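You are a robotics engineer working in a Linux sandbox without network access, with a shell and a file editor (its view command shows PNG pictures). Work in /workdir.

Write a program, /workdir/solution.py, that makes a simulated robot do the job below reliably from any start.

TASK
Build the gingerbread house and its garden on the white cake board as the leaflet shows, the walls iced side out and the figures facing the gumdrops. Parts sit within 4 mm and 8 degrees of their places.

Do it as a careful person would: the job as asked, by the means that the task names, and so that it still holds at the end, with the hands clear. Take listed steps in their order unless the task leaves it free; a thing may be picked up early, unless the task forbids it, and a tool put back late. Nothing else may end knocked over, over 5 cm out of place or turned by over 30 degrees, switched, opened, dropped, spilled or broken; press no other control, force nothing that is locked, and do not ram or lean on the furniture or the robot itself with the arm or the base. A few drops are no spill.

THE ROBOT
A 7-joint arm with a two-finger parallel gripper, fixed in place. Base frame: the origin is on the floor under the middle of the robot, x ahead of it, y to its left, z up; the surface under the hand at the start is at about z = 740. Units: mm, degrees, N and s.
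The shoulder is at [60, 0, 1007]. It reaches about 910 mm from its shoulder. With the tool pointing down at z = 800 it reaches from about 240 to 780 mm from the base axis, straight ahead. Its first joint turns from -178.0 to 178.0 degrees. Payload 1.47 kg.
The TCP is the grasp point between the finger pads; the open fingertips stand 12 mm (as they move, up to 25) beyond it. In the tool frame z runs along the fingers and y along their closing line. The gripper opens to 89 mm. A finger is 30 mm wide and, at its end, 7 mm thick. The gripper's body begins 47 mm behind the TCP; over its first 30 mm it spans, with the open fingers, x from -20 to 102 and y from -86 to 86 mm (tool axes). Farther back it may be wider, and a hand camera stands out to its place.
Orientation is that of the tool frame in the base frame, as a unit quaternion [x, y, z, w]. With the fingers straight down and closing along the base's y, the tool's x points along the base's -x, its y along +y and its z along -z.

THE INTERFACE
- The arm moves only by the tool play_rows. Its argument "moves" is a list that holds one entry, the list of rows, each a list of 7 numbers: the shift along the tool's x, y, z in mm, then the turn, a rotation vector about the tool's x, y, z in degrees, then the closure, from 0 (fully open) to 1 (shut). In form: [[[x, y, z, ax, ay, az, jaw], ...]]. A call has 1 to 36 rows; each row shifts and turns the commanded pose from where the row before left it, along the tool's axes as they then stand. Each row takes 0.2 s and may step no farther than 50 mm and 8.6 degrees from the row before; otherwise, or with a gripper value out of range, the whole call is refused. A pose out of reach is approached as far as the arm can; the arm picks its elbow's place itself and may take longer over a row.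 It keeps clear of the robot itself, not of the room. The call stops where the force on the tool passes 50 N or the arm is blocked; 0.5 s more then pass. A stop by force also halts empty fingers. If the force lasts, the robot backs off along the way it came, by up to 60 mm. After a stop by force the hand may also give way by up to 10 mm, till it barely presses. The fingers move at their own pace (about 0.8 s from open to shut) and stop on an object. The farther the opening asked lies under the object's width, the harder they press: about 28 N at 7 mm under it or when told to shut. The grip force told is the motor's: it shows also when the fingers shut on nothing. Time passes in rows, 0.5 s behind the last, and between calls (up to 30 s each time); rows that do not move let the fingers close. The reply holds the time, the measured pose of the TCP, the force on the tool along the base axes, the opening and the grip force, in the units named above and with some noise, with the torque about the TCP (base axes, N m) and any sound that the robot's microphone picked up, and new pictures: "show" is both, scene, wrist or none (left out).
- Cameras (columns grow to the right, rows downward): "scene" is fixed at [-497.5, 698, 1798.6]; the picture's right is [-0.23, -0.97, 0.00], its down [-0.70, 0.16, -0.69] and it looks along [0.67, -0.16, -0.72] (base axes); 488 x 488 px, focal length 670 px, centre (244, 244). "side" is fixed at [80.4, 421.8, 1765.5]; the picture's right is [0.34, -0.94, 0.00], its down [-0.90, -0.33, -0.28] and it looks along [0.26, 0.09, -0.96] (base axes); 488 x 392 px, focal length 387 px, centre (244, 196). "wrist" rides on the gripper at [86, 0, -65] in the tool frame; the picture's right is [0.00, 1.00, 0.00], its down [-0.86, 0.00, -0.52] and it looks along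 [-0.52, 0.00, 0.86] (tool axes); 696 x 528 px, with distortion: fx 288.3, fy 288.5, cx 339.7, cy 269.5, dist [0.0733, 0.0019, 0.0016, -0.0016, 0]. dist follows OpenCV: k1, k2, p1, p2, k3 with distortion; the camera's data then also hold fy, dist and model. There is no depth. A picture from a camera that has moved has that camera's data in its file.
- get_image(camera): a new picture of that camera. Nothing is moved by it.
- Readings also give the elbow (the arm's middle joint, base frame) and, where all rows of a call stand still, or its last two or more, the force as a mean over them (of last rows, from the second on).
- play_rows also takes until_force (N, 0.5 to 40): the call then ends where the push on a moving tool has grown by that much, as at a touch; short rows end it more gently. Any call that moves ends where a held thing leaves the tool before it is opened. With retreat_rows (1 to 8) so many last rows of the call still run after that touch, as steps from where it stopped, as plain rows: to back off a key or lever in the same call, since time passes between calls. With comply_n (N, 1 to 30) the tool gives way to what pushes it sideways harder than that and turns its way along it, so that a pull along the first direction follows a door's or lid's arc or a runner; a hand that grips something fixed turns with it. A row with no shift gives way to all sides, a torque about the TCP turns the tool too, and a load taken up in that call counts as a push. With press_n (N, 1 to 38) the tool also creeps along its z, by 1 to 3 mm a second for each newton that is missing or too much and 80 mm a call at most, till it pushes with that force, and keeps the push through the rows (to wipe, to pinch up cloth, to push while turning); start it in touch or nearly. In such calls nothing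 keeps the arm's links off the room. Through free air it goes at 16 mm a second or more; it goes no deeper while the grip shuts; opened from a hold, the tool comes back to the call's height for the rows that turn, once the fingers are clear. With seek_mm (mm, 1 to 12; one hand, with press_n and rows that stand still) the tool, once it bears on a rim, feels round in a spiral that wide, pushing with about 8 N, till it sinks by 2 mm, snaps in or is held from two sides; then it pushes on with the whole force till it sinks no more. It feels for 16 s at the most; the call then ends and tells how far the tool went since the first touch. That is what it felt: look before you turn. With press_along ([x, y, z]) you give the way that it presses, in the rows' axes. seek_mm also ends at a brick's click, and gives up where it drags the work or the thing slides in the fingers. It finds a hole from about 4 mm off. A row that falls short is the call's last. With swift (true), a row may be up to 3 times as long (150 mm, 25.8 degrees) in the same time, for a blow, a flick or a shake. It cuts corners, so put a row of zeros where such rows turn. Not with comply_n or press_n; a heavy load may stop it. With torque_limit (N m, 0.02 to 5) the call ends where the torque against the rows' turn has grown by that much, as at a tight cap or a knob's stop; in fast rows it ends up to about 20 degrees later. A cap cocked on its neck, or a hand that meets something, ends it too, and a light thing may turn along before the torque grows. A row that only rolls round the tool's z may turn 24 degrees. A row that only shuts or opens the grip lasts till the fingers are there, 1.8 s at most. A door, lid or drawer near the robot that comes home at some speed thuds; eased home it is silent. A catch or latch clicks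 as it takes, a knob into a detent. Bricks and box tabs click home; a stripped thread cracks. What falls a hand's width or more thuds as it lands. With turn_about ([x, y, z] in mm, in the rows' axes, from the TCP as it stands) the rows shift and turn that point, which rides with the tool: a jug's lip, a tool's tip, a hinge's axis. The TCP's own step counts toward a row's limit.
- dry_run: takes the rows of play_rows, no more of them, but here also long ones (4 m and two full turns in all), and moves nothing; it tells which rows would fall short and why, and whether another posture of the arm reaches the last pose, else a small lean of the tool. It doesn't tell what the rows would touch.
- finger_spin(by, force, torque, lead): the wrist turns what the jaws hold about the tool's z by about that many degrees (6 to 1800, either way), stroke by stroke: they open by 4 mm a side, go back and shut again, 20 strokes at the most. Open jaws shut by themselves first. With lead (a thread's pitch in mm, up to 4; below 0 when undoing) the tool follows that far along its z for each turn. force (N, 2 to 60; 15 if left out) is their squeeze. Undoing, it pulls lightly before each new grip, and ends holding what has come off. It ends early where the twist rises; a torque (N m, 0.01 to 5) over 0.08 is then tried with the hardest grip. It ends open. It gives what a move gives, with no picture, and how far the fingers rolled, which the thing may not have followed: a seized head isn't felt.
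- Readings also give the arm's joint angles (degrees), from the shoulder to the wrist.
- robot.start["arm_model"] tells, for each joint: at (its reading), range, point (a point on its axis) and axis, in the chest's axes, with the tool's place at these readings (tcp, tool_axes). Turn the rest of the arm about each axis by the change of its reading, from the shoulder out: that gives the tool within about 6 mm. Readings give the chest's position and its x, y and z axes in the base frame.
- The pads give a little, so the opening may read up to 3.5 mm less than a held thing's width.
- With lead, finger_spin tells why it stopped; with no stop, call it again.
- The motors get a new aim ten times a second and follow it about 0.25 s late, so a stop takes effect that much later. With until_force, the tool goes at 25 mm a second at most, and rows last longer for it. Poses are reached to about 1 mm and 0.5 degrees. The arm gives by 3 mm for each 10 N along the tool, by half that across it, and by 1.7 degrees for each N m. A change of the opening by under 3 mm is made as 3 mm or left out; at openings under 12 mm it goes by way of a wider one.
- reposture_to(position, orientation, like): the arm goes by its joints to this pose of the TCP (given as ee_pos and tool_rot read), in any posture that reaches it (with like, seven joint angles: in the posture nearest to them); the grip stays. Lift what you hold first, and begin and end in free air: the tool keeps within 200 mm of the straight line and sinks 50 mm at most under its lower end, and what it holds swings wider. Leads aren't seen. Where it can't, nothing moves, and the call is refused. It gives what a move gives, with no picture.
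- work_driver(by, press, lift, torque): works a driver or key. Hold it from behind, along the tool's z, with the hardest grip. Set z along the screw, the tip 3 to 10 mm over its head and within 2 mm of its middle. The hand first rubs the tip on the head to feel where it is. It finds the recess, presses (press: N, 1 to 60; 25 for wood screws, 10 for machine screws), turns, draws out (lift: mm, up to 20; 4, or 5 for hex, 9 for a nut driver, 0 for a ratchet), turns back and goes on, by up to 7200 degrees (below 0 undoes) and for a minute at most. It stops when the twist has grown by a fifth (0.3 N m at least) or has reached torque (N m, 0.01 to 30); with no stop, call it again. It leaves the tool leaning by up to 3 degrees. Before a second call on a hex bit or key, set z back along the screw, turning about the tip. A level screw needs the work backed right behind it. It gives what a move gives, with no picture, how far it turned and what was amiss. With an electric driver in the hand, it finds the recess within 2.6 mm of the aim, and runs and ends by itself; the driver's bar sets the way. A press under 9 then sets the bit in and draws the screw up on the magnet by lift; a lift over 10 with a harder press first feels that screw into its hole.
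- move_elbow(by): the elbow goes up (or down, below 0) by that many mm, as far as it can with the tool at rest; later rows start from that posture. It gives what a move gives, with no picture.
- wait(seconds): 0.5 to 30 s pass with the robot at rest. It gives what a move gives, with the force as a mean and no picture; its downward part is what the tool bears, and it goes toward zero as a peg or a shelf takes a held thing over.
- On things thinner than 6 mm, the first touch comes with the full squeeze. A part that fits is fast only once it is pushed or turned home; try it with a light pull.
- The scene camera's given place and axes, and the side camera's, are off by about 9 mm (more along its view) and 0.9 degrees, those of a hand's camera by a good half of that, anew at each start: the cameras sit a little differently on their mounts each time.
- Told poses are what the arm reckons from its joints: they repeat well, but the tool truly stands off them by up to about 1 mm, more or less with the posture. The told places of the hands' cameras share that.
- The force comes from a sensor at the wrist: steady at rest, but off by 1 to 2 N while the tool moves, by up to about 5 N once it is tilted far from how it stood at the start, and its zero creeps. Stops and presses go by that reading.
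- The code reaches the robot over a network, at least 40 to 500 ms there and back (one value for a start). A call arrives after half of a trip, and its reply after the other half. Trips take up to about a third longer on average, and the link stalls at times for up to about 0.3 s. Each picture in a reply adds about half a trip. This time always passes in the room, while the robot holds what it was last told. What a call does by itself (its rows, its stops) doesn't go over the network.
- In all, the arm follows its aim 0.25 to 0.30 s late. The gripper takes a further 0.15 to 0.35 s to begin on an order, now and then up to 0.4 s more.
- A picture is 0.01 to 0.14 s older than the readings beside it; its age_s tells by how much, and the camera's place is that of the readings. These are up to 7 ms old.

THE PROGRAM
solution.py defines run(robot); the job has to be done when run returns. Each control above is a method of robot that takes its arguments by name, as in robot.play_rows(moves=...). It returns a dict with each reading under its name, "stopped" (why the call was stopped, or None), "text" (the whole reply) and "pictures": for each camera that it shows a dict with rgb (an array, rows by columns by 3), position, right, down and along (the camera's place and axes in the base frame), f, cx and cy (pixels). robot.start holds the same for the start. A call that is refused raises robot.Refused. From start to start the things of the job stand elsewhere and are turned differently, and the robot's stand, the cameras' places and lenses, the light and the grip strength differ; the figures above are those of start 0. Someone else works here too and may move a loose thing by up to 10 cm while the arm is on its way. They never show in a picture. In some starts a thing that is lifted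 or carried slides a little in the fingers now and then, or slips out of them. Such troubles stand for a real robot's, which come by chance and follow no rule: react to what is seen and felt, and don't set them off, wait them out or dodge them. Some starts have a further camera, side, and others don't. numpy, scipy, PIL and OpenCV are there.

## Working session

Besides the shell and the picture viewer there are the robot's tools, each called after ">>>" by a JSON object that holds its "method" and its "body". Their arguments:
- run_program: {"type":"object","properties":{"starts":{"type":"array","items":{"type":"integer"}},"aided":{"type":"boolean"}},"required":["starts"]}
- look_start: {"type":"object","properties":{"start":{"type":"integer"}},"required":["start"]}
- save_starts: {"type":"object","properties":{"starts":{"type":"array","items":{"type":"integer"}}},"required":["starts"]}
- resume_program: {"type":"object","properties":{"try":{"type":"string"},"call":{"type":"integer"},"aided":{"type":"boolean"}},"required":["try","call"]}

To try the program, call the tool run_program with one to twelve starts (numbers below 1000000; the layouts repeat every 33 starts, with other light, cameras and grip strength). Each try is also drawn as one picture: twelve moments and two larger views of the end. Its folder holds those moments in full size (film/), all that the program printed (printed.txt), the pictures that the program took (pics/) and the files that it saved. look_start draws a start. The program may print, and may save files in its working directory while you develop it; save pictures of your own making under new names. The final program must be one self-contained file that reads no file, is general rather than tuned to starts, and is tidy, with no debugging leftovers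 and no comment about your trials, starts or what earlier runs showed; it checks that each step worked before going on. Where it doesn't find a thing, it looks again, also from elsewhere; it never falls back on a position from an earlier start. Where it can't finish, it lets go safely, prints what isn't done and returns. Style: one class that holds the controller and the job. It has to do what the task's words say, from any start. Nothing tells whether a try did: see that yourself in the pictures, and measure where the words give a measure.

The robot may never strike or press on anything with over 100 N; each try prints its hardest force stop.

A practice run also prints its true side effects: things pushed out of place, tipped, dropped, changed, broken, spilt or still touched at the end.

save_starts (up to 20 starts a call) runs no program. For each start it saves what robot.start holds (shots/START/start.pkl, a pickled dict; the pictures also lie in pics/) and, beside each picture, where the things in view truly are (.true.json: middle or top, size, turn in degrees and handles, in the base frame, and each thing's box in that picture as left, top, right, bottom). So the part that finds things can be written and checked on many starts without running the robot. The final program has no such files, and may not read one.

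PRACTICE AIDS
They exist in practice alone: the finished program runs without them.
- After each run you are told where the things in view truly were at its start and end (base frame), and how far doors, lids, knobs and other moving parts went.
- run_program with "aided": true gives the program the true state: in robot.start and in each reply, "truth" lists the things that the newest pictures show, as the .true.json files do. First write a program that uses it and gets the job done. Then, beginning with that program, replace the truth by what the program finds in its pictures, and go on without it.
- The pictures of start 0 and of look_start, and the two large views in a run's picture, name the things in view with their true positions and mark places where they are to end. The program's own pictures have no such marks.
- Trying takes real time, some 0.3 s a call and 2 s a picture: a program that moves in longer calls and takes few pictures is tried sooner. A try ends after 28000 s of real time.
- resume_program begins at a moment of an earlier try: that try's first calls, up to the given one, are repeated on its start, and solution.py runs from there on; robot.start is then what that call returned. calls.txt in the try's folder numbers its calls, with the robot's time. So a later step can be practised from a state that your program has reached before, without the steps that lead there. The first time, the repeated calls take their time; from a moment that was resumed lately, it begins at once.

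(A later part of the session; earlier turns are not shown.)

>>> {"method": "run_program", "body": {"starts": [1,2,8,9], "aided": true}}

```text
start 1: the program crashed; ended at 450 s after 170 calls; force stops 0; side effects: none; picture: runs/020_start1/film.png
truly, at the start (base frame, mm): slotted cake board middle [460.0, -70.0, 748.0], turned -90.0 degrees; back gable middle [545.0, 262.0, 804.0], turned -90.0 degrees; door gable middle [475.0, 262.0, 804.0], turned -90.0 degrees; gingerbread wall middle [405.0, 284.0, 779.0], turned -90.0 degrees; gingerbread wall middle [405.0, 156.0, 779.0], turned -90.0 degrees; gingerbread tree middle [545.0, 128.0, 786.0], turned -90.0 degrees; gingerbread tree middle [475.0, 128.0, 786.0], turned -90.0 degrees; gingerbread man middle [340.0, 170.0, 779.0], turned -90.0 degrees; gingerbread snowman middle [340.0, 270.0, 780.0], turned -90.0 degrees; roof slab middle [530.0, -346.0, 767.0], turned -94.0 degrees; roof slab middle [440.0, -340.0, 767.0], turned -94.0 degrees; long candy stick middle [367.0, -336.0, 768.0], turned -4.0 degrees; short candy stick middle [535.0, -482.0, 775.0], turned 86.0 degrees; short candy stick middle [487.0, -479.0, 775.0], turned 86.0 degrees; short candy stick middle [439.0, -476.0, 775.0], turned 86.0 degrees; short candy stick middle [391.0, -473.0, 775.0], turned 86.0 degrees
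truly, at the end (base frame, mm): slotted cake board middle [460.0, -70.0, 748.0], turned -90.0 degrees; back gable middle [557.0, -69.0, 804.0], turned 90.0 degrees; door gable middle [450.0, -69.0, 804.0], turned -90.0 degrees; gingerbread wall middle [500.0, -121.0, 779.0], turned 0.0 degrees; gingerbread wall middle [500.0, -18.0, 779.0], turned -180.0 degrees; gingerbread tree middle [545.0, 128.0, 786.0], turned -90.0 degrees; gingerbread tree middle [475.0, 128.0, 786.0], turned -90.0 degrees; gingerbread man middle [340.0, 170.0, 779.0], turned -90.0 degrees; gingerbread snowman middle [340.0, 270.0, 780.0], turned -90.0 degrees; roof slab middle [499.0, -109.0, 844.0], turned 0.0 degrees; roof slab middle [501.0, -29.0, 844.0], turned 180.0 degrees; long candy stick middle [501.0, -69.0, 869.0], turned -89.0 degrees; short candy stick middle [534.0, -481.0, 775.0], turned 87.0 degrees; short candy stick middle [486.0, -478.0, 775.0], turned 87.0 degrees; short candy stick middle [439.0, -476.0, 775.0], turned 87.0 degrees; short candy stick middle [547.0, 40.0, 776.0], turned 119.0 degrees
cpu 20 calls 161 shots 68
Traceback (most recent call last):
  File "solution.py", line 1381, in run
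    b.build()
    ~~~~~~~^^
  File "solution.py", line 1374, in build
    self.assemble(part)
    ~~~~~~~~~~~~~^^^^^^
  File "solution.py", line 1356, in assemble
    self.pick(thing)
    ~~~~~~~~~^^^^^^^
  File "solution.py", line 1165, in pick
    self.find(thing)
    ~~~~~~~~~^^^^^^^
  File "solution.py", line 975, in find
    for point in self.spot(thing, [self.look(place, 260)])[:2]:
                 ~~~~~~~~~^^^^^^^^^^^^^^^^^^^^^^^^^^^^^^^^
  File "solution.py", line 897, in spot
    for pixel, area, roundness in blobs(view, paint, cv2.dilate(mask, np.ones((5, 5)))):
                                  ~~~~~^^^^^^^^^^^^^^^^^^^^^^^^^^^^^^^^^^^^^^^^^^^^^^^^
  File "solution.py", line 418, in blobs
    patch = ((tone > 0.62 * norm(PAINTS[paint])) & (mask == 0)).astype(np.uint8)
                                 ~~~~~~^^^^^^^
KeyError: 'candy'

start 2: the program ran to its end; ended at 925 s after 355 calls; force stops 0; side effects: none; picture: runs/020_start2/film.png
truly, at the start (base frame, mm): slotted cake board middle [484.0, 79.0, 748.0], turned -90.0 degrees; back gable middle [595.0, 412.0, 804.0], turned -90.0 degrees; door gable middle [525.0, 412.0, 804.0], turned -90.0 degrees; gingerbread wall middle [455.0, 434.0, 779.0], turned -90.0 degrees; gingerbread wall middle [455.0, 306.0, 779.0], turned -90.0 degrees; gingerbread tree middle [595.0, 278.0, 786.0], turned -90.0 degrees; gingerbread tree middle [525.0, 278.0, 786.0], turned -90.0 degrees; gingerbread man middle [390.0, 320.0, 779.0], turned -90.0 degrees; gingerbread snowman middle [390.0, 420.0, 780.0], turned -90.0 degrees; roof slab middle [618.0, -205.0, 767.0], turned -94.0 degrees; roof slab middle [529.0, -199.0, 767.0], turned -94.0 degrees; long candy stick middle [456.0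, -194.0, 768.0], turned -4.0 degrees; short candy stick middle [622.0, -341.0, 775.0], turned 86.0 degrees; short candy stick middle [574.0, -337.0, 775.0], turned 86.0 degrees; short candy stick middle [526.0, -334.0, 775.0], turned 86.0 degrees; short candy stick middle [478.0, -331.0, 775.0], turned 86.0 degrees
truly, at the end (base frame, mm): slotted cake board middle [484.0, 79.0, 748.0], turned -90.0 degrees; back gable middle [595.0, 412.0, 804.0], turned -90.0 degrees; door gable middle [474.0, 79.0, 804.0], turned -90.0 degrees; gingerbread wall middle [455.0, 434.0, 779.0], turned -90.0 degrees; gingerbread wall middle [455.0, 306.0, 779.0], turned -90.0 degrees; gingerbread tree middle [510.0, -23.0, 786.0], turned -90.0 degrees; gingerbread tree middle [525.0, 278.0, 786.0], turned -90.0 degrees; gingerbread man middle [433.0, 170.0, 779.0], turned -90.0 degrees; gingerbread snowman middle [435.0, -13.0, 780.0], turned -90.0 degrees; roof slab middle [618.0, -205.0, 767.0], turned -94.0 degrees; roof slab middle [528.0, -193.0, 767.0], turned -92.0 degrees; long candy stick middle [456.0, -194.0, 768.0], turned -4.0 degrees; short candy stick middle [622.0, -340.0, 775.0], turned 86.0 degrees; short candy stick middle [574.0, -337.0, 775.0], turned 86.0 degrees; short candy stick middle [526.0, -334.0, 775.0], turned 86.0 degrees; short candy stick middle [478.0, -330.0, 775.0], turned 86.0 degrees
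not done: ['back gable', 'left wall', 'right wall', 'right roof slab', 'left roof slab', 'ridge stick', 'back left post', 'back right post', 'front left post', 'front right post', 'left tree', 'yellow gumdrop', 'green gumdrop', 'orange gumdrop']
cpu 162 calls 291 shots 111

start 8: the program crashed; ended at 752 s after 374 calls; force stops 0; side effects: gh stick3 is still touched; picture: runs/020_start8/film.png
truly, at the start (base frame, mm): slotted cake board middle [339.0, 453.0, 748.0], turned -45.0 degrees; back gable middle [165.0, 747.0, 804.0], turned -45.0 degrees; door gable middle [115.0, 698.0, 804.0], turned -45.0 degrees; gingerbread wall middle [50.0, 664.0, 779.0], turned -45.0 degrees; gingerbread wall middle [141.0, 573.0, 779.0], turned -45.0 degrees; gingerbread tree middle [260.0, 653.0, 786.0], turned -45.0 degrees; gingerbread tree middle [210.0, 603.0, 786.0], turned -45.0 degrees; gingerbread man middle [85.0, 537.0, 779.0], turned -45.0 degrees; gingerbread snowman middle [14.0, 608.0, 780.0], turned -45.0 degrees; roof slab middle [578.0, 328.0, 767.0], turned -44.0 degrees; roof slab middle [515.0, 264.0, 767.0], turned -44.0 degrees; long candy stick middle [464.0, 211.0, 768.0], turned 46.0 degrees; short candy stick middle [684.0, 243.0, 775.0], turned 136.0 degrees; short candy stick middle [650.0, 209.0, 775.0], turned 136.0 degrees; short candy stick middle [617.0, 175.0, 775.0], turned 136.0 degrees; short candy stick middle [583.0, 140.0, 775.0], turned 136.0 degrees
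truly, at the end (base frame, mm): slotted cake board middle [339.0, 453.0, 748.0], turned -45.0 degrees; back gable middle [403.0, 517.0, 804.0], turned 135.0 degrees; door gable middle [332.0, 446.0, 804.0], turned -45.0 degrees; gingerbread wall middle [404.0, 445.0, 779.0], turned 45.0 degrees; gingerbread wall middle [333.0, 518.0, 779.0], turned -135.0 degrees; gingerbread tree middle [260.0, 653.0, 786.0], turned -45.0 degrees; gingerbread tree middle [210.0, 603.0, 786.0], turned -45.0 degrees; gingerbread man middle [85.0, 537.0, 779.0], turned -45.0 degrees; gingerbread snowman middle [14.0, 608.0, 780.0], turned -45.0 degrees; roof slab middle [339.0, 510.0, 844.0], turned -135.0 degrees; roof slab middle [396.0, 453.0, 844.0], turned 45.0 degrees; long candy stick middle [367.0, 481.0, 869.0], turned -45.0 degrees; short candy stick middle [684.0, 243.0, 775.0], turned 136.0 degrees; short candy stick middle [650.0, 209.0, 775.0], turned 136.0 degrees; short candy stick middle [617.0, 175.0, 775.0], turned 136.0 degrees; short candy stick middle [325.0, 594.0, 829.0], turned -151.0 degrees
cpu 22 calls 366 shots 69
Traceback (most recent call last):
  File "solution.py", line 1381, in run
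    b.build()
    ~~~~~~~^^
  File "solution.py", line 1374, in build
    self.assemble(part)
    ~~~~~~~~~~~~~^^^^^^
  File "solution.py", line 1365, in assemble
    raise RuntimeError("stuck")
RuntimeError: stuck

start 9: the program crashed; ended at 528 s after 203 calls; force stops 0; side effects: none; picture: runs/020_start9/film.png
truly, at the start (base frame, mm): slotted cake board middle [375.0, 417.0, 748.0], turned -45.0 degrees; back gable middle [200.0, 712.0, 804.0], turned -45.0 degrees; door gable middle [151.0, 663.0, 804.0], turned -45.0 degrees; gingerbread wall middle [86.0, 629.0, 779.0], turned -45.0 degrees; gingerbread wall middle [176.0, 538.0, 779.0], turned -45.0 degrees; gingerbread tree middle [295.0, 617.0, 786.0], turned -45.0 degrees; gingerbread tree middle [245.0, 568.0, 786.0], turned -45.0 degrees; gingerbread man middle [120.0, 502.0, 779.0], turned -45.0 degrees; gingerbread snowman middle [50.0, 573.0, 780.0], turned -45.0 degrees; roof slab middle [598.0, 368.0, 765.0], turned 134.0 degrees; roof slab middle [539.0, 228.0, 767.0], turned -45.0 degrees; long candy stick middle [487.0, 176.0, 768.0], turned 45.0 degrees; short candy stick middle [707.0, 205.0, 775.0], turned 135.0 degrees; short candy stick middle [673.0, 171.0, 775.0], turned 135.0 degrees; short candy stick middle [639.0, 137.0, 775.0], turned 135.0 degrees; short candy stick middle [605.0, 103.0, 775.0], turned 135.0 degrees
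truly, at the end (base frame, mm): slotted cake board middle [375.0, 417.0, 748.0], turned -45.0 degrees; back gable middle [439.0, 481.0, 804.0], turned 135.0 degrees; door gable middle [368.0, 410.0, 804.0], turned -45.0 degrees; gingerbread wall middle [440.0, 410.0, 779.0], turned 45.0 degrees; gingerbread wall middle [367.0, 483.0, 779.0], turned -135.0 degrees; gingerbread tree middle [295.0, 617.0, 786.0], turned -45.0 degrees; gingerbread tree middle [245.0, 568.0, 786.0], turned -45.0 degrees; gingerbread man middle [120.0, 502.0, 779.0], turned -45.0 degrees; gingerbread snowman middle [50.0, 573.0, 780.0], turned -45.0 degrees; roof slab middle [374.0, 473.0, 844.0], turned -135.0 degrees; roof slab middle [432.0, 417.0, 844.0], turned 45.0 degrees; long candy stick middle [403.0, 446.0, 869.0], turned 135.0 degrees; short candy stick middle [707.0, 205.0, 775.0], turned 135.0 degrees; short candy stick middle [312.0, 405.0, 776.0], turned 150.0 degrees; short candy stick middle [515.0, 402.0, 776.0], turned -75.0 degrees; short candy stick middle [359.0, 557.0, 776.0], turned -150.0 degrees
cpu 23 calls 191 shots 81
Traceback (most recent call last):
  File "solution.py", line 1381, in run
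    b.build()
    ~~~~~~~^^
  File "solution.py", line 1374, in build
    self.assemble(part)
    ~~~~~~~~~~~~~^^^^^^
  File "solution.py", line 1356, in assemble
    self.pick(thing)
    ~~~~~~~~~^^^^^^^
  File "solution.py", line 1165, in pick
    self.find(thing)
    ~~~~~~~~~^^^^^^^
  File "solution.py", line 975, in find
    for point in self.spot(thing, [self.look(place, 260)])[:2]:
                 ~~~~~~~~~^^^^^^^^^^^^^^^^^^^^^^^^^^^^^^^^
  File "solution.py", line 897, in spot
    for pixel, area, roundness in blobs(view, paint, cv2.dilate(mask, np.ones((5, 5)))):
                                  ~~~~~^^^^^^^^^^^^^^^^^^^^^^^^^^^^^^^^^^^^^^^^^^^^^^^^
  File "solution.py", line 418, in blobs
    patch = ((tone > 0.62 * norm(PAINTS[paint])) & (mask == 0)).astype(np.uint8)
                                 ~~~~~~^^^^^^^
KeyError: 'candy'
```

```bash
cd /workdir; ls -d runs/020*; grep -v spots runs/020_start2*/log.txt | cut -c1-190 | head -150
```

```text
runs/020_start1
runs/020_start2
runs/020_start8
runs/020_start9
[0 0s] guesses [(array([486.17,  60.64]), -89, 0.88), (array([485.27,  80.97]), -90, 0.48), (array([481.1 ,  75.73]), -90, 0.46)]
[1 7s] elbow [-83.2, -33.5, 56.5, 115.5, 27.6, 85.0, 65.1]
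[1 8s] elbow [-38.0, -16.5, 24.7, 116.9, 6.9, 78.0, 83.6] ['out of reach, approached as far as the arm can: row 1']
[2 12s] board [483.28  80.55 762.91] -89.89 0.99
[3 16s] leaflet [269.09 227.7  -10.36] 1.94 0.77
[4 19s] tray [317.4   38.3    0.39] -4.2 0.92
[5 24s] rack [-291.45    6.79   -0.6 ] -0.28 0.89
[5 24s] elbow [-45.7, -18.3, 82.7, 88.9, 6.0, 77.6, 38.8]
[5 26s] elbow [-43.3, -12.9, 84.8, 89.0, -0.5, 77.3, 43.2] ['out of reach, approached as far as the arm can: row 1']
[6 29s] unwound [38.7, -1.2, 12.7, 94.7, -15.6, 74.3, 54.2] []
[12 50s] calibration [ 1.8   1.13 -7.27  0.    0.    0.15 -2.01 -1.05  7.05  0.19  0.43 -0.08] [0.99, 0.99, 1.0, 0.99, 1.0, 0.99, 0.96, 0.98, 0.99, 0.98]
[12 50s] white [153.59 161.01 170.75] [484.41  78.75 755.64] -89.74
[16 61s]   refresh tray [ 0.42 -0.05 -0.17] [-0.03  0.01 -0.04] 0.87
[16 61s]   slab right roof slab [ 619.12 -205.12  755.19] 85.93 0.85 0.95 -800.94
[16 61s]   slab left roof slab [ 528.92 -198.83  755.76] 85.95 0.87 0.92 -634.18
[16 61s] == door gable 0
[16 61s]   grasp door gable 1.55 side -0.27 tilt 0.0 span 553.0 room 18.5 [  0.    -0.   106.03] 
[18 73s]   refresh rack [0.37 0.46 0.01] [ 0.   -0.    0.02] 0.93
[20 82s]   measure door gable [526.12 411.87 744.82] [-0.08  0.59 -0.04] [0.65 0.11 0.11] 0.89 (0.8681556629813656, 224)
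[22 87s]   down [-0.03  0.22 -0.16] None [0.1, 0.2, -0.1]
[24 90s]   grip 6.02 7.1 3.9
[24 90s]   hold 0.84 [ 0.05 -0.19  0.  ] [0.09 0.04 0.06] loose 0.87 [-0.3  -0.2  -0.12] [0.13 1.07 0.05] 3.9
[25 92s]   lifted [-0.07 -0.02  0.05] [0.16 0.06 0.04] 3.7 [0.0, 0.2, -0.7]
[25 92s]   place door gable board side 0.0 tilt 0.06 room 25.0
[26 96s]     truth door gable [-0.17  0.5  -0.64]
[26 96s]   hold 0.88 [-0.09 -0.37 -0.04] [0.15 0.01 0.02] loose 0.9 [-0.71 -0.35  0.28] [ 0.18  1.42 -0.  ] 4.1
[26 96s]   refresh board [-0.12  0.08 -0.18] [-0.02  0.01 -0.01] 0.98
[29 102s]   peck [0. 0.] [0.4  0.12] 5.42 free [-0.1, 0.3, -0.4]
[30 106s]   slid in True [1.12 0.73 3.55] [0.2, 0.1, -0.7]
[31 107s]   seated [-0.08  0.64 -0.25] None [0.0, 0.4, -0.2]
[34 114s]   refresh board [-0.13  0.01  0.11] [-0.02  0.02  0.  ] 0.98
[34 114s]   CHECK door gable [-0.22  0.73 -0.82] [ 0.18 -0.13 -0.17] 0.9
[34 114s] == back gable 0
[34 114s]   grasp back gable 1.58 side -0.24 tilt 0.0 span 606.46 room 25.0 [  0.    -0.   106.03] 
[36 125s]   refresh rack [ 0.08 -0.09  0.06] [ 0.   -0.    0.04] 0.92
[37 128s] STOP None ['out of reach, approached as far as the arm can: row 8 (row 8: joint 1 at its end (1 is at the shoulder); short by 2.0 mm and 7.0 degrees)']
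[37 128s] ERROR a move was cut short: out of reach ['  File "solution.py", line 629, in travel', '  File "solution.py", line 595, in move', '  File "solution.py", line 585, in play']
[37 128s] == back gable 1
[37 128s] elbow [175.1, -70.9, -88.0, 78.4, -83.3, 92.0, -54.6]
[37 129s] elbow [175.3, -66.4, -93.3, 78.4, -78.0, 88.0, -55.2] ['out of reach, approached as far as the arm can: row 1']
[38 130s] STOP None ['out of reach, approached as far as the arm can: row 2 (row 2: joint 1 at its end (1 is at the shoulder); short by 36.0 mm and 0.0 degrees)']
[38 130s] ERROR a move was cut short: out of reach ['  File "solution.py", line 629, in travel', '  File "solution.py", line 595, in move', '  File "solution.py", line 585, in play']
[38 130s] == back gable 2
[38 130s] elbow [175.3, -62.4, -92.9, 76.7, -74.1, 89.6, -56.9]
[38 132s] elbow [175.3, -62.5, -92.9, 76.7, -74.1, 89.6, -56.9] ['out of reach, approached as far as the arm can: row 1']
[39 133s] STOP None ['out of reach, approached as far as the arm can: row 1 (row 1: joint 1 at its end (1 is at the shoulder); short by 24.0 mm and 0.0 degrees)']
[39 133s] ERROR a move was cut short: out of reach ['  File "solution.py", line 629, in travel', '  File "solution.py", line 595, in move', '  File "solution.py", line 585, in play']
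[39 133s] == back gable 3
[39 133s] elbow [175.5, -61.5, -92.4, 75.7, -73.4, 90.7, -56.9]
[39 134s] elbow [175.5, -61.5, -92.4, 75.7, -73.4, 90.7, -57.0] ['out of reach, approached as far as the arm can: row 1']
[40 135s] STOP None ['out of reach, approached as far as the arm can: row 1 (row 1: joint 1 at its end (1 is at the shoulder); short by 22.0 mm and 0.0 degrees)']
[40 135s] ERROR a move was cut short: out of reach ['  File "solution.py", line 629, in travel', '  File "solution.py", line 595, in move', '  File "solution.py", line 585, in play']
[40 135s] == left wall 0
[40 135s] elbow [175.5, -60.7, -91.9, 74.9, -72.7, 91.6, -57.6]
[40 136s] elbow [175.6, -60.7, -91.9, 74.8, -72.7, 91.6, -57.6] ['out of reach, approached as far as the arm can: row 1']
[41 137s] STOP None ['out of reach, approached as far as the arm can: row 1 (row 1: joint 1 at its end (1 is at the shoulder); short by 28.0 mm and 0.0 degrees)']
[41 137s] ERROR a move was cut short: out of reach ['  File "solution.py", line 629, in travel', '  File "solution.py", line 595, in move', '  File "solution.py", line 585, in play']
[41 137s] == left wall 1
[41 137s] elbow [175.0, -58.8, -92.5, 74.8, -70.8, 91.0, -58.1]
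[41 138s] elbow [175.1, -58.8, -92.5, 74.8, -70.8, 91.0, -58.0] ['out of reach, approached as far as the arm can: row 1']
[42 139s] STOP None ['out of reach, approached as far as the arm can: row 1 (row 1: joint 1 at its end (1 is at the shoulder); short by 24.0 mm and 0.0 degrees)']
[42 139s] ERROR a move was cut short: out of reach ['  File "solution.py", line 629, in travel', '  File "solution.py", line 595, in move', '  File "solution.py", line 585, in play']
[42 139s] == left wall 2
[42 139s] elbow [175.4, -56.8, -93.4, 73.6, -68.8, 91.3, -58.6]
[42 140s] elbow [175.4, -56.8, -93.4, 73.6, -68.8, 91.3, -58.6] ['out of reach, approached as far as the arm can: row 1']
[43 141s] STOP None ['out of reach, approached as far as the arm can: row 1 (row 1: joint 1 at its end (1 is at the shoulder); short by 22.0 mm and 0.0 degrees)']
[43 141s] ERROR a move was cut short: out of reach ['  File "solution.py", line 629, in travel', '  File "solution.py", line 595, in move', '  File "solution.py", line 585, in play']
[43 141s] == left wall 3
[43 141s] elbow [175.0, -56.2, -92.6, 72.8, -68.0, 91.9, -59.2]
[43 142s] elbow [175.1, -56.2, -92.6, 72.8, -68.0, 92.0, -59.2] ['out of reach, approached as far as the arm can: row 1']
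[44 143s] STOP None ['out of reach, approached as far as the arm can: row 1 (row 1: joint 1 at its end (1 is at the shoulder); short by 25.0 mm and 0.0 degrees)']
[44 143s] ERROR a move was cut short: out of reach ['  File "solution.py", line 629, in travel', '  File "solution.py", line 595, in move', '  File "solution.py", line 585, in play']
[44 143s] == right wall 0
[44 143s] elbow [175.1, -55.8, -92.4, 72.3, -67.7, 92.4, -59.5]
[44 144s] elbow [175.1, -55.8, -92.4, 72.3, -67.7, 92.4, -59.5] ['out of reach, approached as far as the arm can: row 1']
[45 146s] STOP None ['out of reach, approached as far as the arm can: row 1 (row 1: joint 1 at its end (1 is at the shoulder); short by 33.0 mm and 0.0 degrees)']
[45 146s] ERROR a move was cut short: out of reach ['  File "solution.py", line 629, in travel', '  File "solution.py", line 595, in move', '  File "solution.py", line 585, in play']
[45 146s] == right wall 1
[45 146s] elbow [175.3, -55.4, -92.4, 71.7, -67.5, 93.0, -59.4]
[45 147s] elbow [175.3, -55.4, -92.4, 71.7, -67.5, 93.0, -59.4] ['out of reach, approached as far as the arm can: row 1']
[46 148s] STOP None ['out of reach, approached as far as the arm can: row 1 (row 1: joint 1 at its end (1 is at the shoulder); short by 32.0 mm and 0.0 degrees)']
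[46 148s] ERROR a move was cut short: out of reach ['  File "solution.py", line 629, in travel', '  File "solution.py", line 595, in move', '  File "solution.py", line 585, in play']
[46 148s] == right wall 2
[46 148s] elbow [175.4, -55.1, -92.2, 71.2, -67.3, 93.4, -59.6]
[46 149s] elbow [175.4, -55.1, -92.2, 71.2, -67.3, 93.4, -59.6] ['out of reach, approached as far as the arm can: row 1']
[47 150s] STOP None ['out of reach, approached as far as the arm can: row 1 (row 1: joint 1 at its end (1 is at the shoulder); short by 31.0 mm and 0.0 degrees)']
[47 150s] ERROR a move was cut short: out of reach ['  File "solution.py", line 629, in travel', '  File "solution.py", line 595, in move', '  File "solution.py", line 585, in play']
[47 150s] == right wall 3
[47 150s] elbow [175.8, -54.8, -92.2, 70.5, -67.1, 93.9, -60.0]
[47 151s] elbow [175.7, -54.8, -92.2, 70.5, -67.1, 93.9, -60.0] ['out of reach, approached as far as the arm can: row 1']
[48 152s] STOP None ['out of reach, approached as far as the arm can: row 1 (row 1: joint 1 at its end (1 is at the shoulder); short by 29.0 mm and 0.0 degrees)']
[48 152s] ERROR a move was cut short: out of reach ['  File "solution.py", line 629, in travel', '  File "solution.py", line 595, in move', '  File "solution.py", line 585, in play']
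[48 152s] == right roof slab 0
[48 152s] elbow [175.1, -54.5, -91.7, 71.0, -67.0, 93.6, -59.8]
[48 153s] elbow [175.1, -54.5, -91.7, 71.0, -66.9, 93.6, -59.8] ['out of reach, approached as far as the arm can: row 1']
[49 154s] STOP None ['out of reach, approached as far as the arm can: row 1 (row 1: joint 1 at its end (1 is at the shoulder); short by 28.0 mm and 0.0 degrees)']
[49 154s] ERROR a move was cut short: out of reach ['  File "solution.py", line 629, in travel', '  File "solution.py", line 595, in move', '  File "solution.py", line 585, in play']
[49 154s] == right roof slab 1
[49 154s] elbow [175.1, -54.2, -91.6, 70.6, -66.8, 94.0, -60.1]
[49 155s] elbow [175.1, -54.3, -91.6, 70.6, -66.8, 94.0, -60.1] ['out of reach, approached as far as the arm can: row 1']
[50 156s] STOP None ['out of reach, approached as far as the arm can: row 1 (row 1: joint 1 at its end (1 is at the shoulder); short by 26.0 mm and 0.0 degrees)']
[50 156s] ERROR a move was cut short: out of reach ['  File "solution.py", line 629, in travel', '  File "solution.py", line 595, in move', '  File "solution.py", line 585, in play']
[50 156s] == right roof slab 2
[50 156s] elbow [175.5, -52.7, -93.2, 69.7, -64.9, 93.5, -61.0]
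[50 157s] elbow [175.5, -52.7, -93.1, 69.7, -64.9, 93.5, -61.0] ['out of reach, approached as far as the arm can: row 1']
[51 158s] STOP None ['out of reach, approached as far as the arm can: row 1 (row 1: joint 1 at its end (1 is at the shoulder); short by 24.0 mm and 0.0 degrees)']
[51 158s] ERROR a move was cut short: out of reach ['  File "solution.py", line 629, in travel', '  File "solution.py", line 595, in move', '  File "solution.py", line 585, in play']
[51 158s] == right roof slab 3
[51 158s] elbow [175.8, -52.3, -93.1, 69.0, -64.7, 94.2, -60.9]
[51 160s] elbow [175.8, -52.3, -93.1, 69.0, -64.7, 94.2, -60.9] ['out of reach, approached as far as the arm can: row 1']
[52 160s] STOP None ['out of reach, approached as far as the arm can: row 1 (row 1: joint 1 at its end (1 is at the shoulder); short by 23.0 mm and 0.0 degrees)']
[52 160s] ERROR a move was cut short: out of reach ['  File "solution.py", line 629, in travel', '  File "solution.py", line 595, in move', '  File "solution.py", line 585, in play']
[52 160s] == left roof slab 0
[52 160s] elbow [175.1, -52.0, -92.6, 69.5, -64.5, 93.9, -60.7]
[52 162s] elbow [175.1, -52.0, -92.6, 69.5, -64.5, 93.9, -60.7] ['out of reach, approached as far as the arm can: row 1']
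[53 163s] STOP None ['out of reach, approached as far as the arm can: row 1 (row 1: joint 1 at its end (1 is at the shoulder); short by 36.0 mm and 0.0 degrees)']
[53 163s] ERROR a move was cut short: out of reach ['  File "solution.py", line 629, in travel', '  File "solution.py", line 595, in move', '  File "solution.py", line 585, in play']
[53 163s] == left roof slab 1
[53 163s] elbow [175.3, -51.9, -92.6, 69.0, -64.4, 94.2, -60.9]
[53 164s] elbow [175.3, -51.9, -92.6, 69.1, -64.4, 94.2, -60.9] ['out of reach, approached as far as the arm can: row 1']
[54 165s] STOP None ['out of reach, approached as far as the arm can: row 1 (row 1: joint 1 at its end (1 is at the shoulder); short by 35.0 mm and 0.0 degrees)']
[54 165s] ERROR a move was cut short: out of reach ['  File "solution.py", line 629, in travel', '  File "solution.py", line 595, in move', '  File "solution.py", line 585, in play']
[54 165s] == left roof slab 2
[54 165s] elbow [175.2, -51.7, -92.5, 68.9, -64.3, 94.4, -61.1]
[54 166s] elbow [175.2, -51.7, -92.5, 68.8, -64.3, 94.4, -61.1] ['out of reach, approached as far as the arm can: row 1']
[55 167s] STOP None ['out of reach, approached as far as the arm can: row 1 (row 1: joint 1 at its end (1 is at the shoulder); short by 33.0 mm and 0.0 degrees)']
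[55 167s] ERROR a move was cut short: out of reach ['  File "solution.py", line 629, in travel', '  File "solution.py", line 595, in move', '  File "solution.py", line 585, in play']
[55 167s] == left roof slab 3
[55 167s] elbow [175.6, -51.5, -92.5, 68.1, -64.2, 94.8, -61.5]
[55 168s] elbow [175.6, -51.5, -92.5, 68.1, -64.2, 94.8, -61.5] ['out of reach, approached as far as the arm can: row 1']
[56 169s] STOP None ['out of reach, approached as far as the arm can: row 1 (row 1: joint 1 at its end (1 is at the shoulder); short by 32.0 mm and 0.0 degrees)']
[56 169s] ERROR a move was cut short: out of reach ['  File "solution.py", line 629, in travel', '  File "solution.py", line 595, in move', '  File "solution.py", line 585, in play']
[56 169s] == ridge stick 0
[56 169s] elbow [175.5, -51.3, -92.4, 67.7, -64.1, 95.1, -61.7]
[56 170s] elbow [175.6, -51.3, -92.4, 67.7, -64.1, 95.1, -61.7] ['out of reach, approached as far as the arm can: row 1']
[57 171s] STOP None ['out of reach, approached as far as the arm can: row 1 (row 1: joint 1 at its end (1 is at the shoulder); short by 30.0 mm and 0.0 degrees)']
[57 171s] ERROR a move was cut short: out of reach ['  File "solution.py", line 629, in travel', '  File "solution.py", line 595, in move', '  File "solution.py", line 585, in play']
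[57 171s] == ridge stick 1
[57 171s] elbow [175.2, -51.1, -92.2, 67.9, -64.0, 94.9, -61.1]
[57 172s] elbow [175.2, -51.1, -92.2, 67.9, -64.0, 94.8, -61.2] ['out of reach, approached as far as the arm can: row 1']
[58 173s] STOP None ['out of reach, approached as far as the arm can: row 1 (row 1: joint 1 at its end (1 is at the shoulder); short by 29.0 mm and 0.0 degrees)']
[58 173s] ERROR a move was cut short: out of reach ['  File "solution.py", line 629, in travel', '  File "solution.py", line 595, in move', '  File "solution.py", line 585, in play']
[58 173s] == ridge stick 2
[58 173s] elbow [175.2, -50.9, -92.1, 67.6, -63.9, 95.1, -61.4]
[58 174s] elbow [175.2, -50.9, -92.1, 67.6, -63.9, 95.1, -61.4] ['out of reach, approached as far as the arm can: row 1']
[59 176s] STOP None ['out of reach, approached as far as the arm can: row 1 (row 1: joint 1 at its end (1 is at the shoulder); short by 28.0 mm and 0.0 degrees)']
[59 176s] ERROR a move was cut short: out of reach ['  File "solution.py", line 629, in travel', '  File "solution.py", line 595, in move', '  File "solution.py", line 585, in play']
[59 176s] == ridge stick 3
[59 176s] elbow [175.5, -50.8, -92.2, 67.1, -63.9, 95.4, -61.7]
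[59 177s] elbow [175.5, -50.8, -92.2, 67.1, -63.9, 95.4, -61.6] ['out of reach, approached as far as the arm can: row 1']
```

```bash
cd /workdir; cat > lg.sh <<'E'
#!/bin/bash
# lg.sh run from to
grep -v -E "spots|  down|  grip|lifted|refresh|white|guesses" runs/$1*/log.txt | sed -E 's/  +/ /g; s/\[ /[/g; s/File "solution.py", //g' | cut -c1-${4:-150} | sed -n "${2:-1},${3:-999}p"
E
chmod +x lg.sh; ./lg.sh 020_start1 10
```

```text
[15 57s] == door gable 0
[15 57s] grasp door gable 1.15 side 0.02 tilt 0.0 span 424.51 room 18.5 [0. -0. 106.03] 
[18 76s] measure door gable [475.27 262.3 745.42] [-0.04 0.48 -0.29] [0.26 -0.07 -0.03] 0.87 (0.8397052517178938, 234)
[22 85s] hold 0.86 [-0.08 0.25 -0.06] [-0.17 -0.04 0.08] loose 0.9 [-0.29 0.26 -0.62] [-0.24 0.31 0.07] 4.2
[23 87s] place door gable board side 0.0 tilt 0.01 room 25.0
[24 92s] truth door gable [0.04 0.43 -0.84]
[24 92s] hold 0.85 [-0.03 -0.21 -0. ] [-0.24 -0.01 -0.05] loose 0.89 [-0.78 -0.23 1.16] [-0.33 0.68 -0.09] 4.2
[29 101s] peck [0. 0.] [0.01 0.16] 5.37 free [0.3, -0.1, -0.7]
[30 104s] slid in True [1.15 0.24 3.55] [0.1, -0.6, -0.5]
[31 106s] seated [0.05 0.04 -0.55] None [0.1, -0.5, -0.6]
[34 113s] CHECK door gable [-0.03 0.68 -0.65] [0.53 -0.05 -0.13] 0.92
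[34 113s] == back gable 0
[34 113s] grasp back gable 1.18 side -0.0 tilt 0.0 span 484.08 room 25.0 [0. -0. 106.03] 
[36 119s] measure back gable [545.48 263.29 745.23] [-0.16 0.92 -0.43] [0.48 0.11 -0.14] 0.91 (0.9006519244413764, 236)
[40 127s] hold 0.75 [0.06 -0.14 -0.04] [-0.22 0. 0.05] loose 0.74 [0.41 -0.15 -0.67] [-0.29 0.06 0.06] 3.8
[41 129s] place back gable board side -180.0 tilt 0.37 room 25.0
[42 137s] truth back gable [0.3 -0.7 -0.92]
[42 137s] hold 0.85 [0.05 -0.32 -0. ] [-0.09 0.01 -0.22] loose 0.89 [0.56 -0.28 -0.61] [-0.13 -0.01 -0.26] 3.3
[47 146s] peck [0. 0.] [0.15 0.36] 6.26 free [0.2, 0.0, -0.7]
[48 150s] slid in True [1.4 -1.02 3.13] [0.1, 0.2, -0.6]
[49 152s] seated [0.4 -0.81 -0.17] STOP [0.3, -0.2, -0.7]
[52 159s] CHECK back gable [0.86 0.59 -0.73] [0.32 -0.15 0.04] 0.89
[52 159s] == left wall 0
[52 159s] grasp left wall 1.39 side -179.98 tilt 0.0 span 306.55 room 18.5 [-0. -0. 61.77] 
[54 168s] measure left wall [404.23 156.37 745.42] [0.49 2.43 -1.84] [-0.14 0.07 0.1 ] 0.78 (0.7182049971609972, 149)
[58 176s] hold 0.74 [-0.01 -0.54 -0.08] [-0.2 -0.03 -0.17] loose 0.75 [1.04 -0.52 -1.45] [-0.24 0.9 -0.24] 2.9
[59 179s] place left wall board side 90.0 tilt 0.09 room 14.97
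[60 183s] truth gingerbread wall [0.24 0.3 -0.48]
[60 183s] hold 0.85 [-0.13 -0.49 -0.03] [-0.09 -0.07 -0.24] loose 0.87 [-0.72 -0.46 0.27] [-0.15 -0.05 -0.33] 2.8
[63 194s] truth gingerbread wall [0.41 -0.08 -0.18]
[63 194s] hold 0.75 [-0. -0.26 -0.01] [-0.05 0. -0.1 ] loose 0.75 [-0.05 -0.23 -0.27] [-0.06 0.04 -0.13] 2.4
[66 200s] peck [0. 0.] [-0.1 -0.07] 3.72 free [0.0, -0.2, -0.3]
[67 203s] seated [0.07 -0.4 -0.22] None [0.1, 0.1, -0.4]
[70 211s] CHECK left wall [0.01 -0.06 -0.67] [0.04 -0.43 -0.02] 0.92
[70 211s] == right wall 0
[70 211s] grasp right wall 2.38 side -0.14 tilt 0.0 span 372.25 room 19.61 [0. -0. 61.77] 
[73 226s] measure right wall [404.39 284.06 745.27] [-0.17 1.93 -0.55] [-0.07 -0.14 -0.19] 0.87 (0.8207914570328577, 104)
[77 234s] hold 0.72 [-0. 0.04 0.01] [-0.02 0.01 -0. ] loose 0.73 [-0.66 0.03 -0.31] [0.06 -0.43 -0.06] 2.8
[78 236s] place right wall board side 90.0 tilt 0.06 room 15.16
[79 242s] truth gingerbread wall [-0.8 0.07 -1.03]
[79 242s] hold 0.82 [-0.07 -0.23 -0.02] [0.21 -0.03 -0.16] loose 0.93 [-0.68 -0.24 -0.2 ] [0.31 -0.38 -0.21] 3.9
[82 253s] truth gingerbread wall [0. 0.24 -0.73]
[82 253s] hold 0.73 [-0. 0.1 0.02] [0.02 -0.01 0.04] loose 0.74 [-0.02 0.1 0.95] [0.03 -0.62 0.06] 3.7
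[86 259s] peck [0. 0.] [0.23 -0.1 ] -0.54 STOP [-0.3, 0.0, -0.4]
[91 267s] peck [0. 0.2] [0.03 0.46] 2.76 STOP [-0.1, -0.2, -0.2]
[93 270s] seated [-0.1 -0.28 6.94] STOP [-0.1, -0.2, -0.3]
[95 274s] tight way -1.09 18.06
[96 277s] CHECK right wall [-0. 0.03 -0.94] [0.24 0.12 0.48] 0.9
[96 277s] == right roof slab 0
[96 277s] grasp right roof slab 1.67 side 56.15 tilt 1.01 span 511.31 room 7.97 [-0. -0. 33.42] 
[98 284s] measure right roof slab [530.04 -345.44 755.89] [0.39 -0.71 0.1 ] [1.89 0.69 0.22] 0.85 (0.9622299113940521, 184)
[102 292s] hold 0.92 [-0.27 0.54 -0.1 ] [-0.25 -0.01 -0.02] loose 0.9 [-0.45 0.36 -0.26] [-0.28 0.86 -0.15] 7.9
[103 295s] place right roof slab board side 150.01 tilt 39.93 room 15.15
[104 300s] truth roof slab [0.26 0.26 -0.6 ]
[104 300s] hold 0.9 [-0.27 0.28 -0.11] [-0.41 -0.16 -0.02] loose 0.91 [-0.3 0.24 -0.11] [-0.5 -0.22 -0.02] 8.4
[107 306s] laid [-0.09 -0.48 -0.08] STOP [0.0, -0.4, -0.7]
[110 313s] CHECK right roof slab [-1.11 -0.99 -1.35] [1.37 0.33 -0.8 ] 0.57
[110 313s] == left roof slab 0
[110 313s] grasp left roof slab 1.44 side 146.39 tilt 0.1 span 434.53 room 9.04 [-0. -0. 33.42] 
[112 318s] measure left roof slab [439.89 -340.62 755.86] [1.09 -0.29 -0.52] [-0.47 0.13 -0.06] 0.87 (0.7961919500851877, 188)
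[116 326s] hold 0.92 [0.43 -0.05 0.18] [-0.13 0.01 -0.06] loose 0.91 [0.5 -0.01 0.3 ] [-0.03 -0.15 -0.08] 10.2
[117 329s] place left roof slab board side 59.94 tilt 39.91 room 14.04
[118 334s] truth roof slab [0.64 0.36 0.12]
[118 334s] hold 0.89 [-0.04 -0.01 -0.1 ] [0.01 -0.08 -0.05] loose 0.91 [-0.02 0.01 -0.2 ] [-0.02 -0.12 -0.04] 10.4
[121 341s] laid [-0.32 0.06 -0.19] STOP [0.0, -0.2, -0.5]
[124 350s] CHECK left roof slab [-0.77 -0.53 -0.46] [-0.1 -0.36 -0.15] 0.81
[124 350s] == ridge stick 0
[124 350s] grasp ridge stick 2.66 side 176.41 tilt 0.0 span 380.28 room 8.96 [-0. -0. 21.88] 
[128 371s] measure ridge stick [367.32 -335.58 768.99] [-0.14 -0.39 0.54] [-0. 0.06 0.01] 0.72 (0.8533875466339864, 150)
[132 379s] hold 0.8 [0.32 -0.48 0.19] [0.06 0.14 -0.09] loose 0.79 [-1.99 -0.46 0.09] [0.08 1.78 -0.11] 11.2
[133 381s] place ridge stick board side 90.0 tilt 0.06 room 5.24
[134 386s] truth long candy stick [0.24 0. 0.39]
[134 386s] hold 0.68 [0.29 -0.24 0.05] [0.03 -0.02 -0.1 ] loose 0.72 [0.51 -0.22 0.61] [0.04 2.36 -0.1 ] 11.5
[140 396s] laid [-0.25 -0.14 1.12] STOP [-0.4, -0.1, 0.2]
[143 404s] CHECK ridge stick [0.28 0.27 -0.19] [0. -0.05 -0.18] 0.69
[143 404s] == back left post 0
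[143 404s] grasp back left post 2.2 side 116.37 tilt 0.0 span 502.94 room 8.38 [-0. -0. 56.88] 
[145 411s] measure back left post [390.57 -471.96 744.8 ] [-0.06 -0.19 -0.7 ] [-0.18 0.36 -0. ] 0.75 (0.8304021216207618, 63)
[149 419s] hold 0.0 [0. 0. -0.] [-0. 0. 0.] loose 0.39 [-0.31 -0.05 -0.64] [-0. 0.14 0. ] 11.0
[150 421s] place back left post board side 150.0 tilt 0.03 room 8.74
[151 427s] truth short candy stick [-0.12 -0.05 -0.59]
[151 427s] hold 0.38 [-0.07 -0.01 -0.05] [0.01 -0.04 0. ] loose 0.48 [-0.73 0.02 -1.34] [-0.01 0.35 0. ] 10.8
[156 436s] peck [0. 0.] [-0.09 -0.18] 4.56 free [0.0, -0.4, -0.2]
[157 439s] seated [0.19 -0.2 -0.36] None [-0.2, -0.3, -0.1]
[160 445s] CHECK back left post [0.25 1.07 -1.18] [1.21 0.42 -0. ] 0.25
[160 445s] == back left post 1
[160 445s] FIND back left post
```

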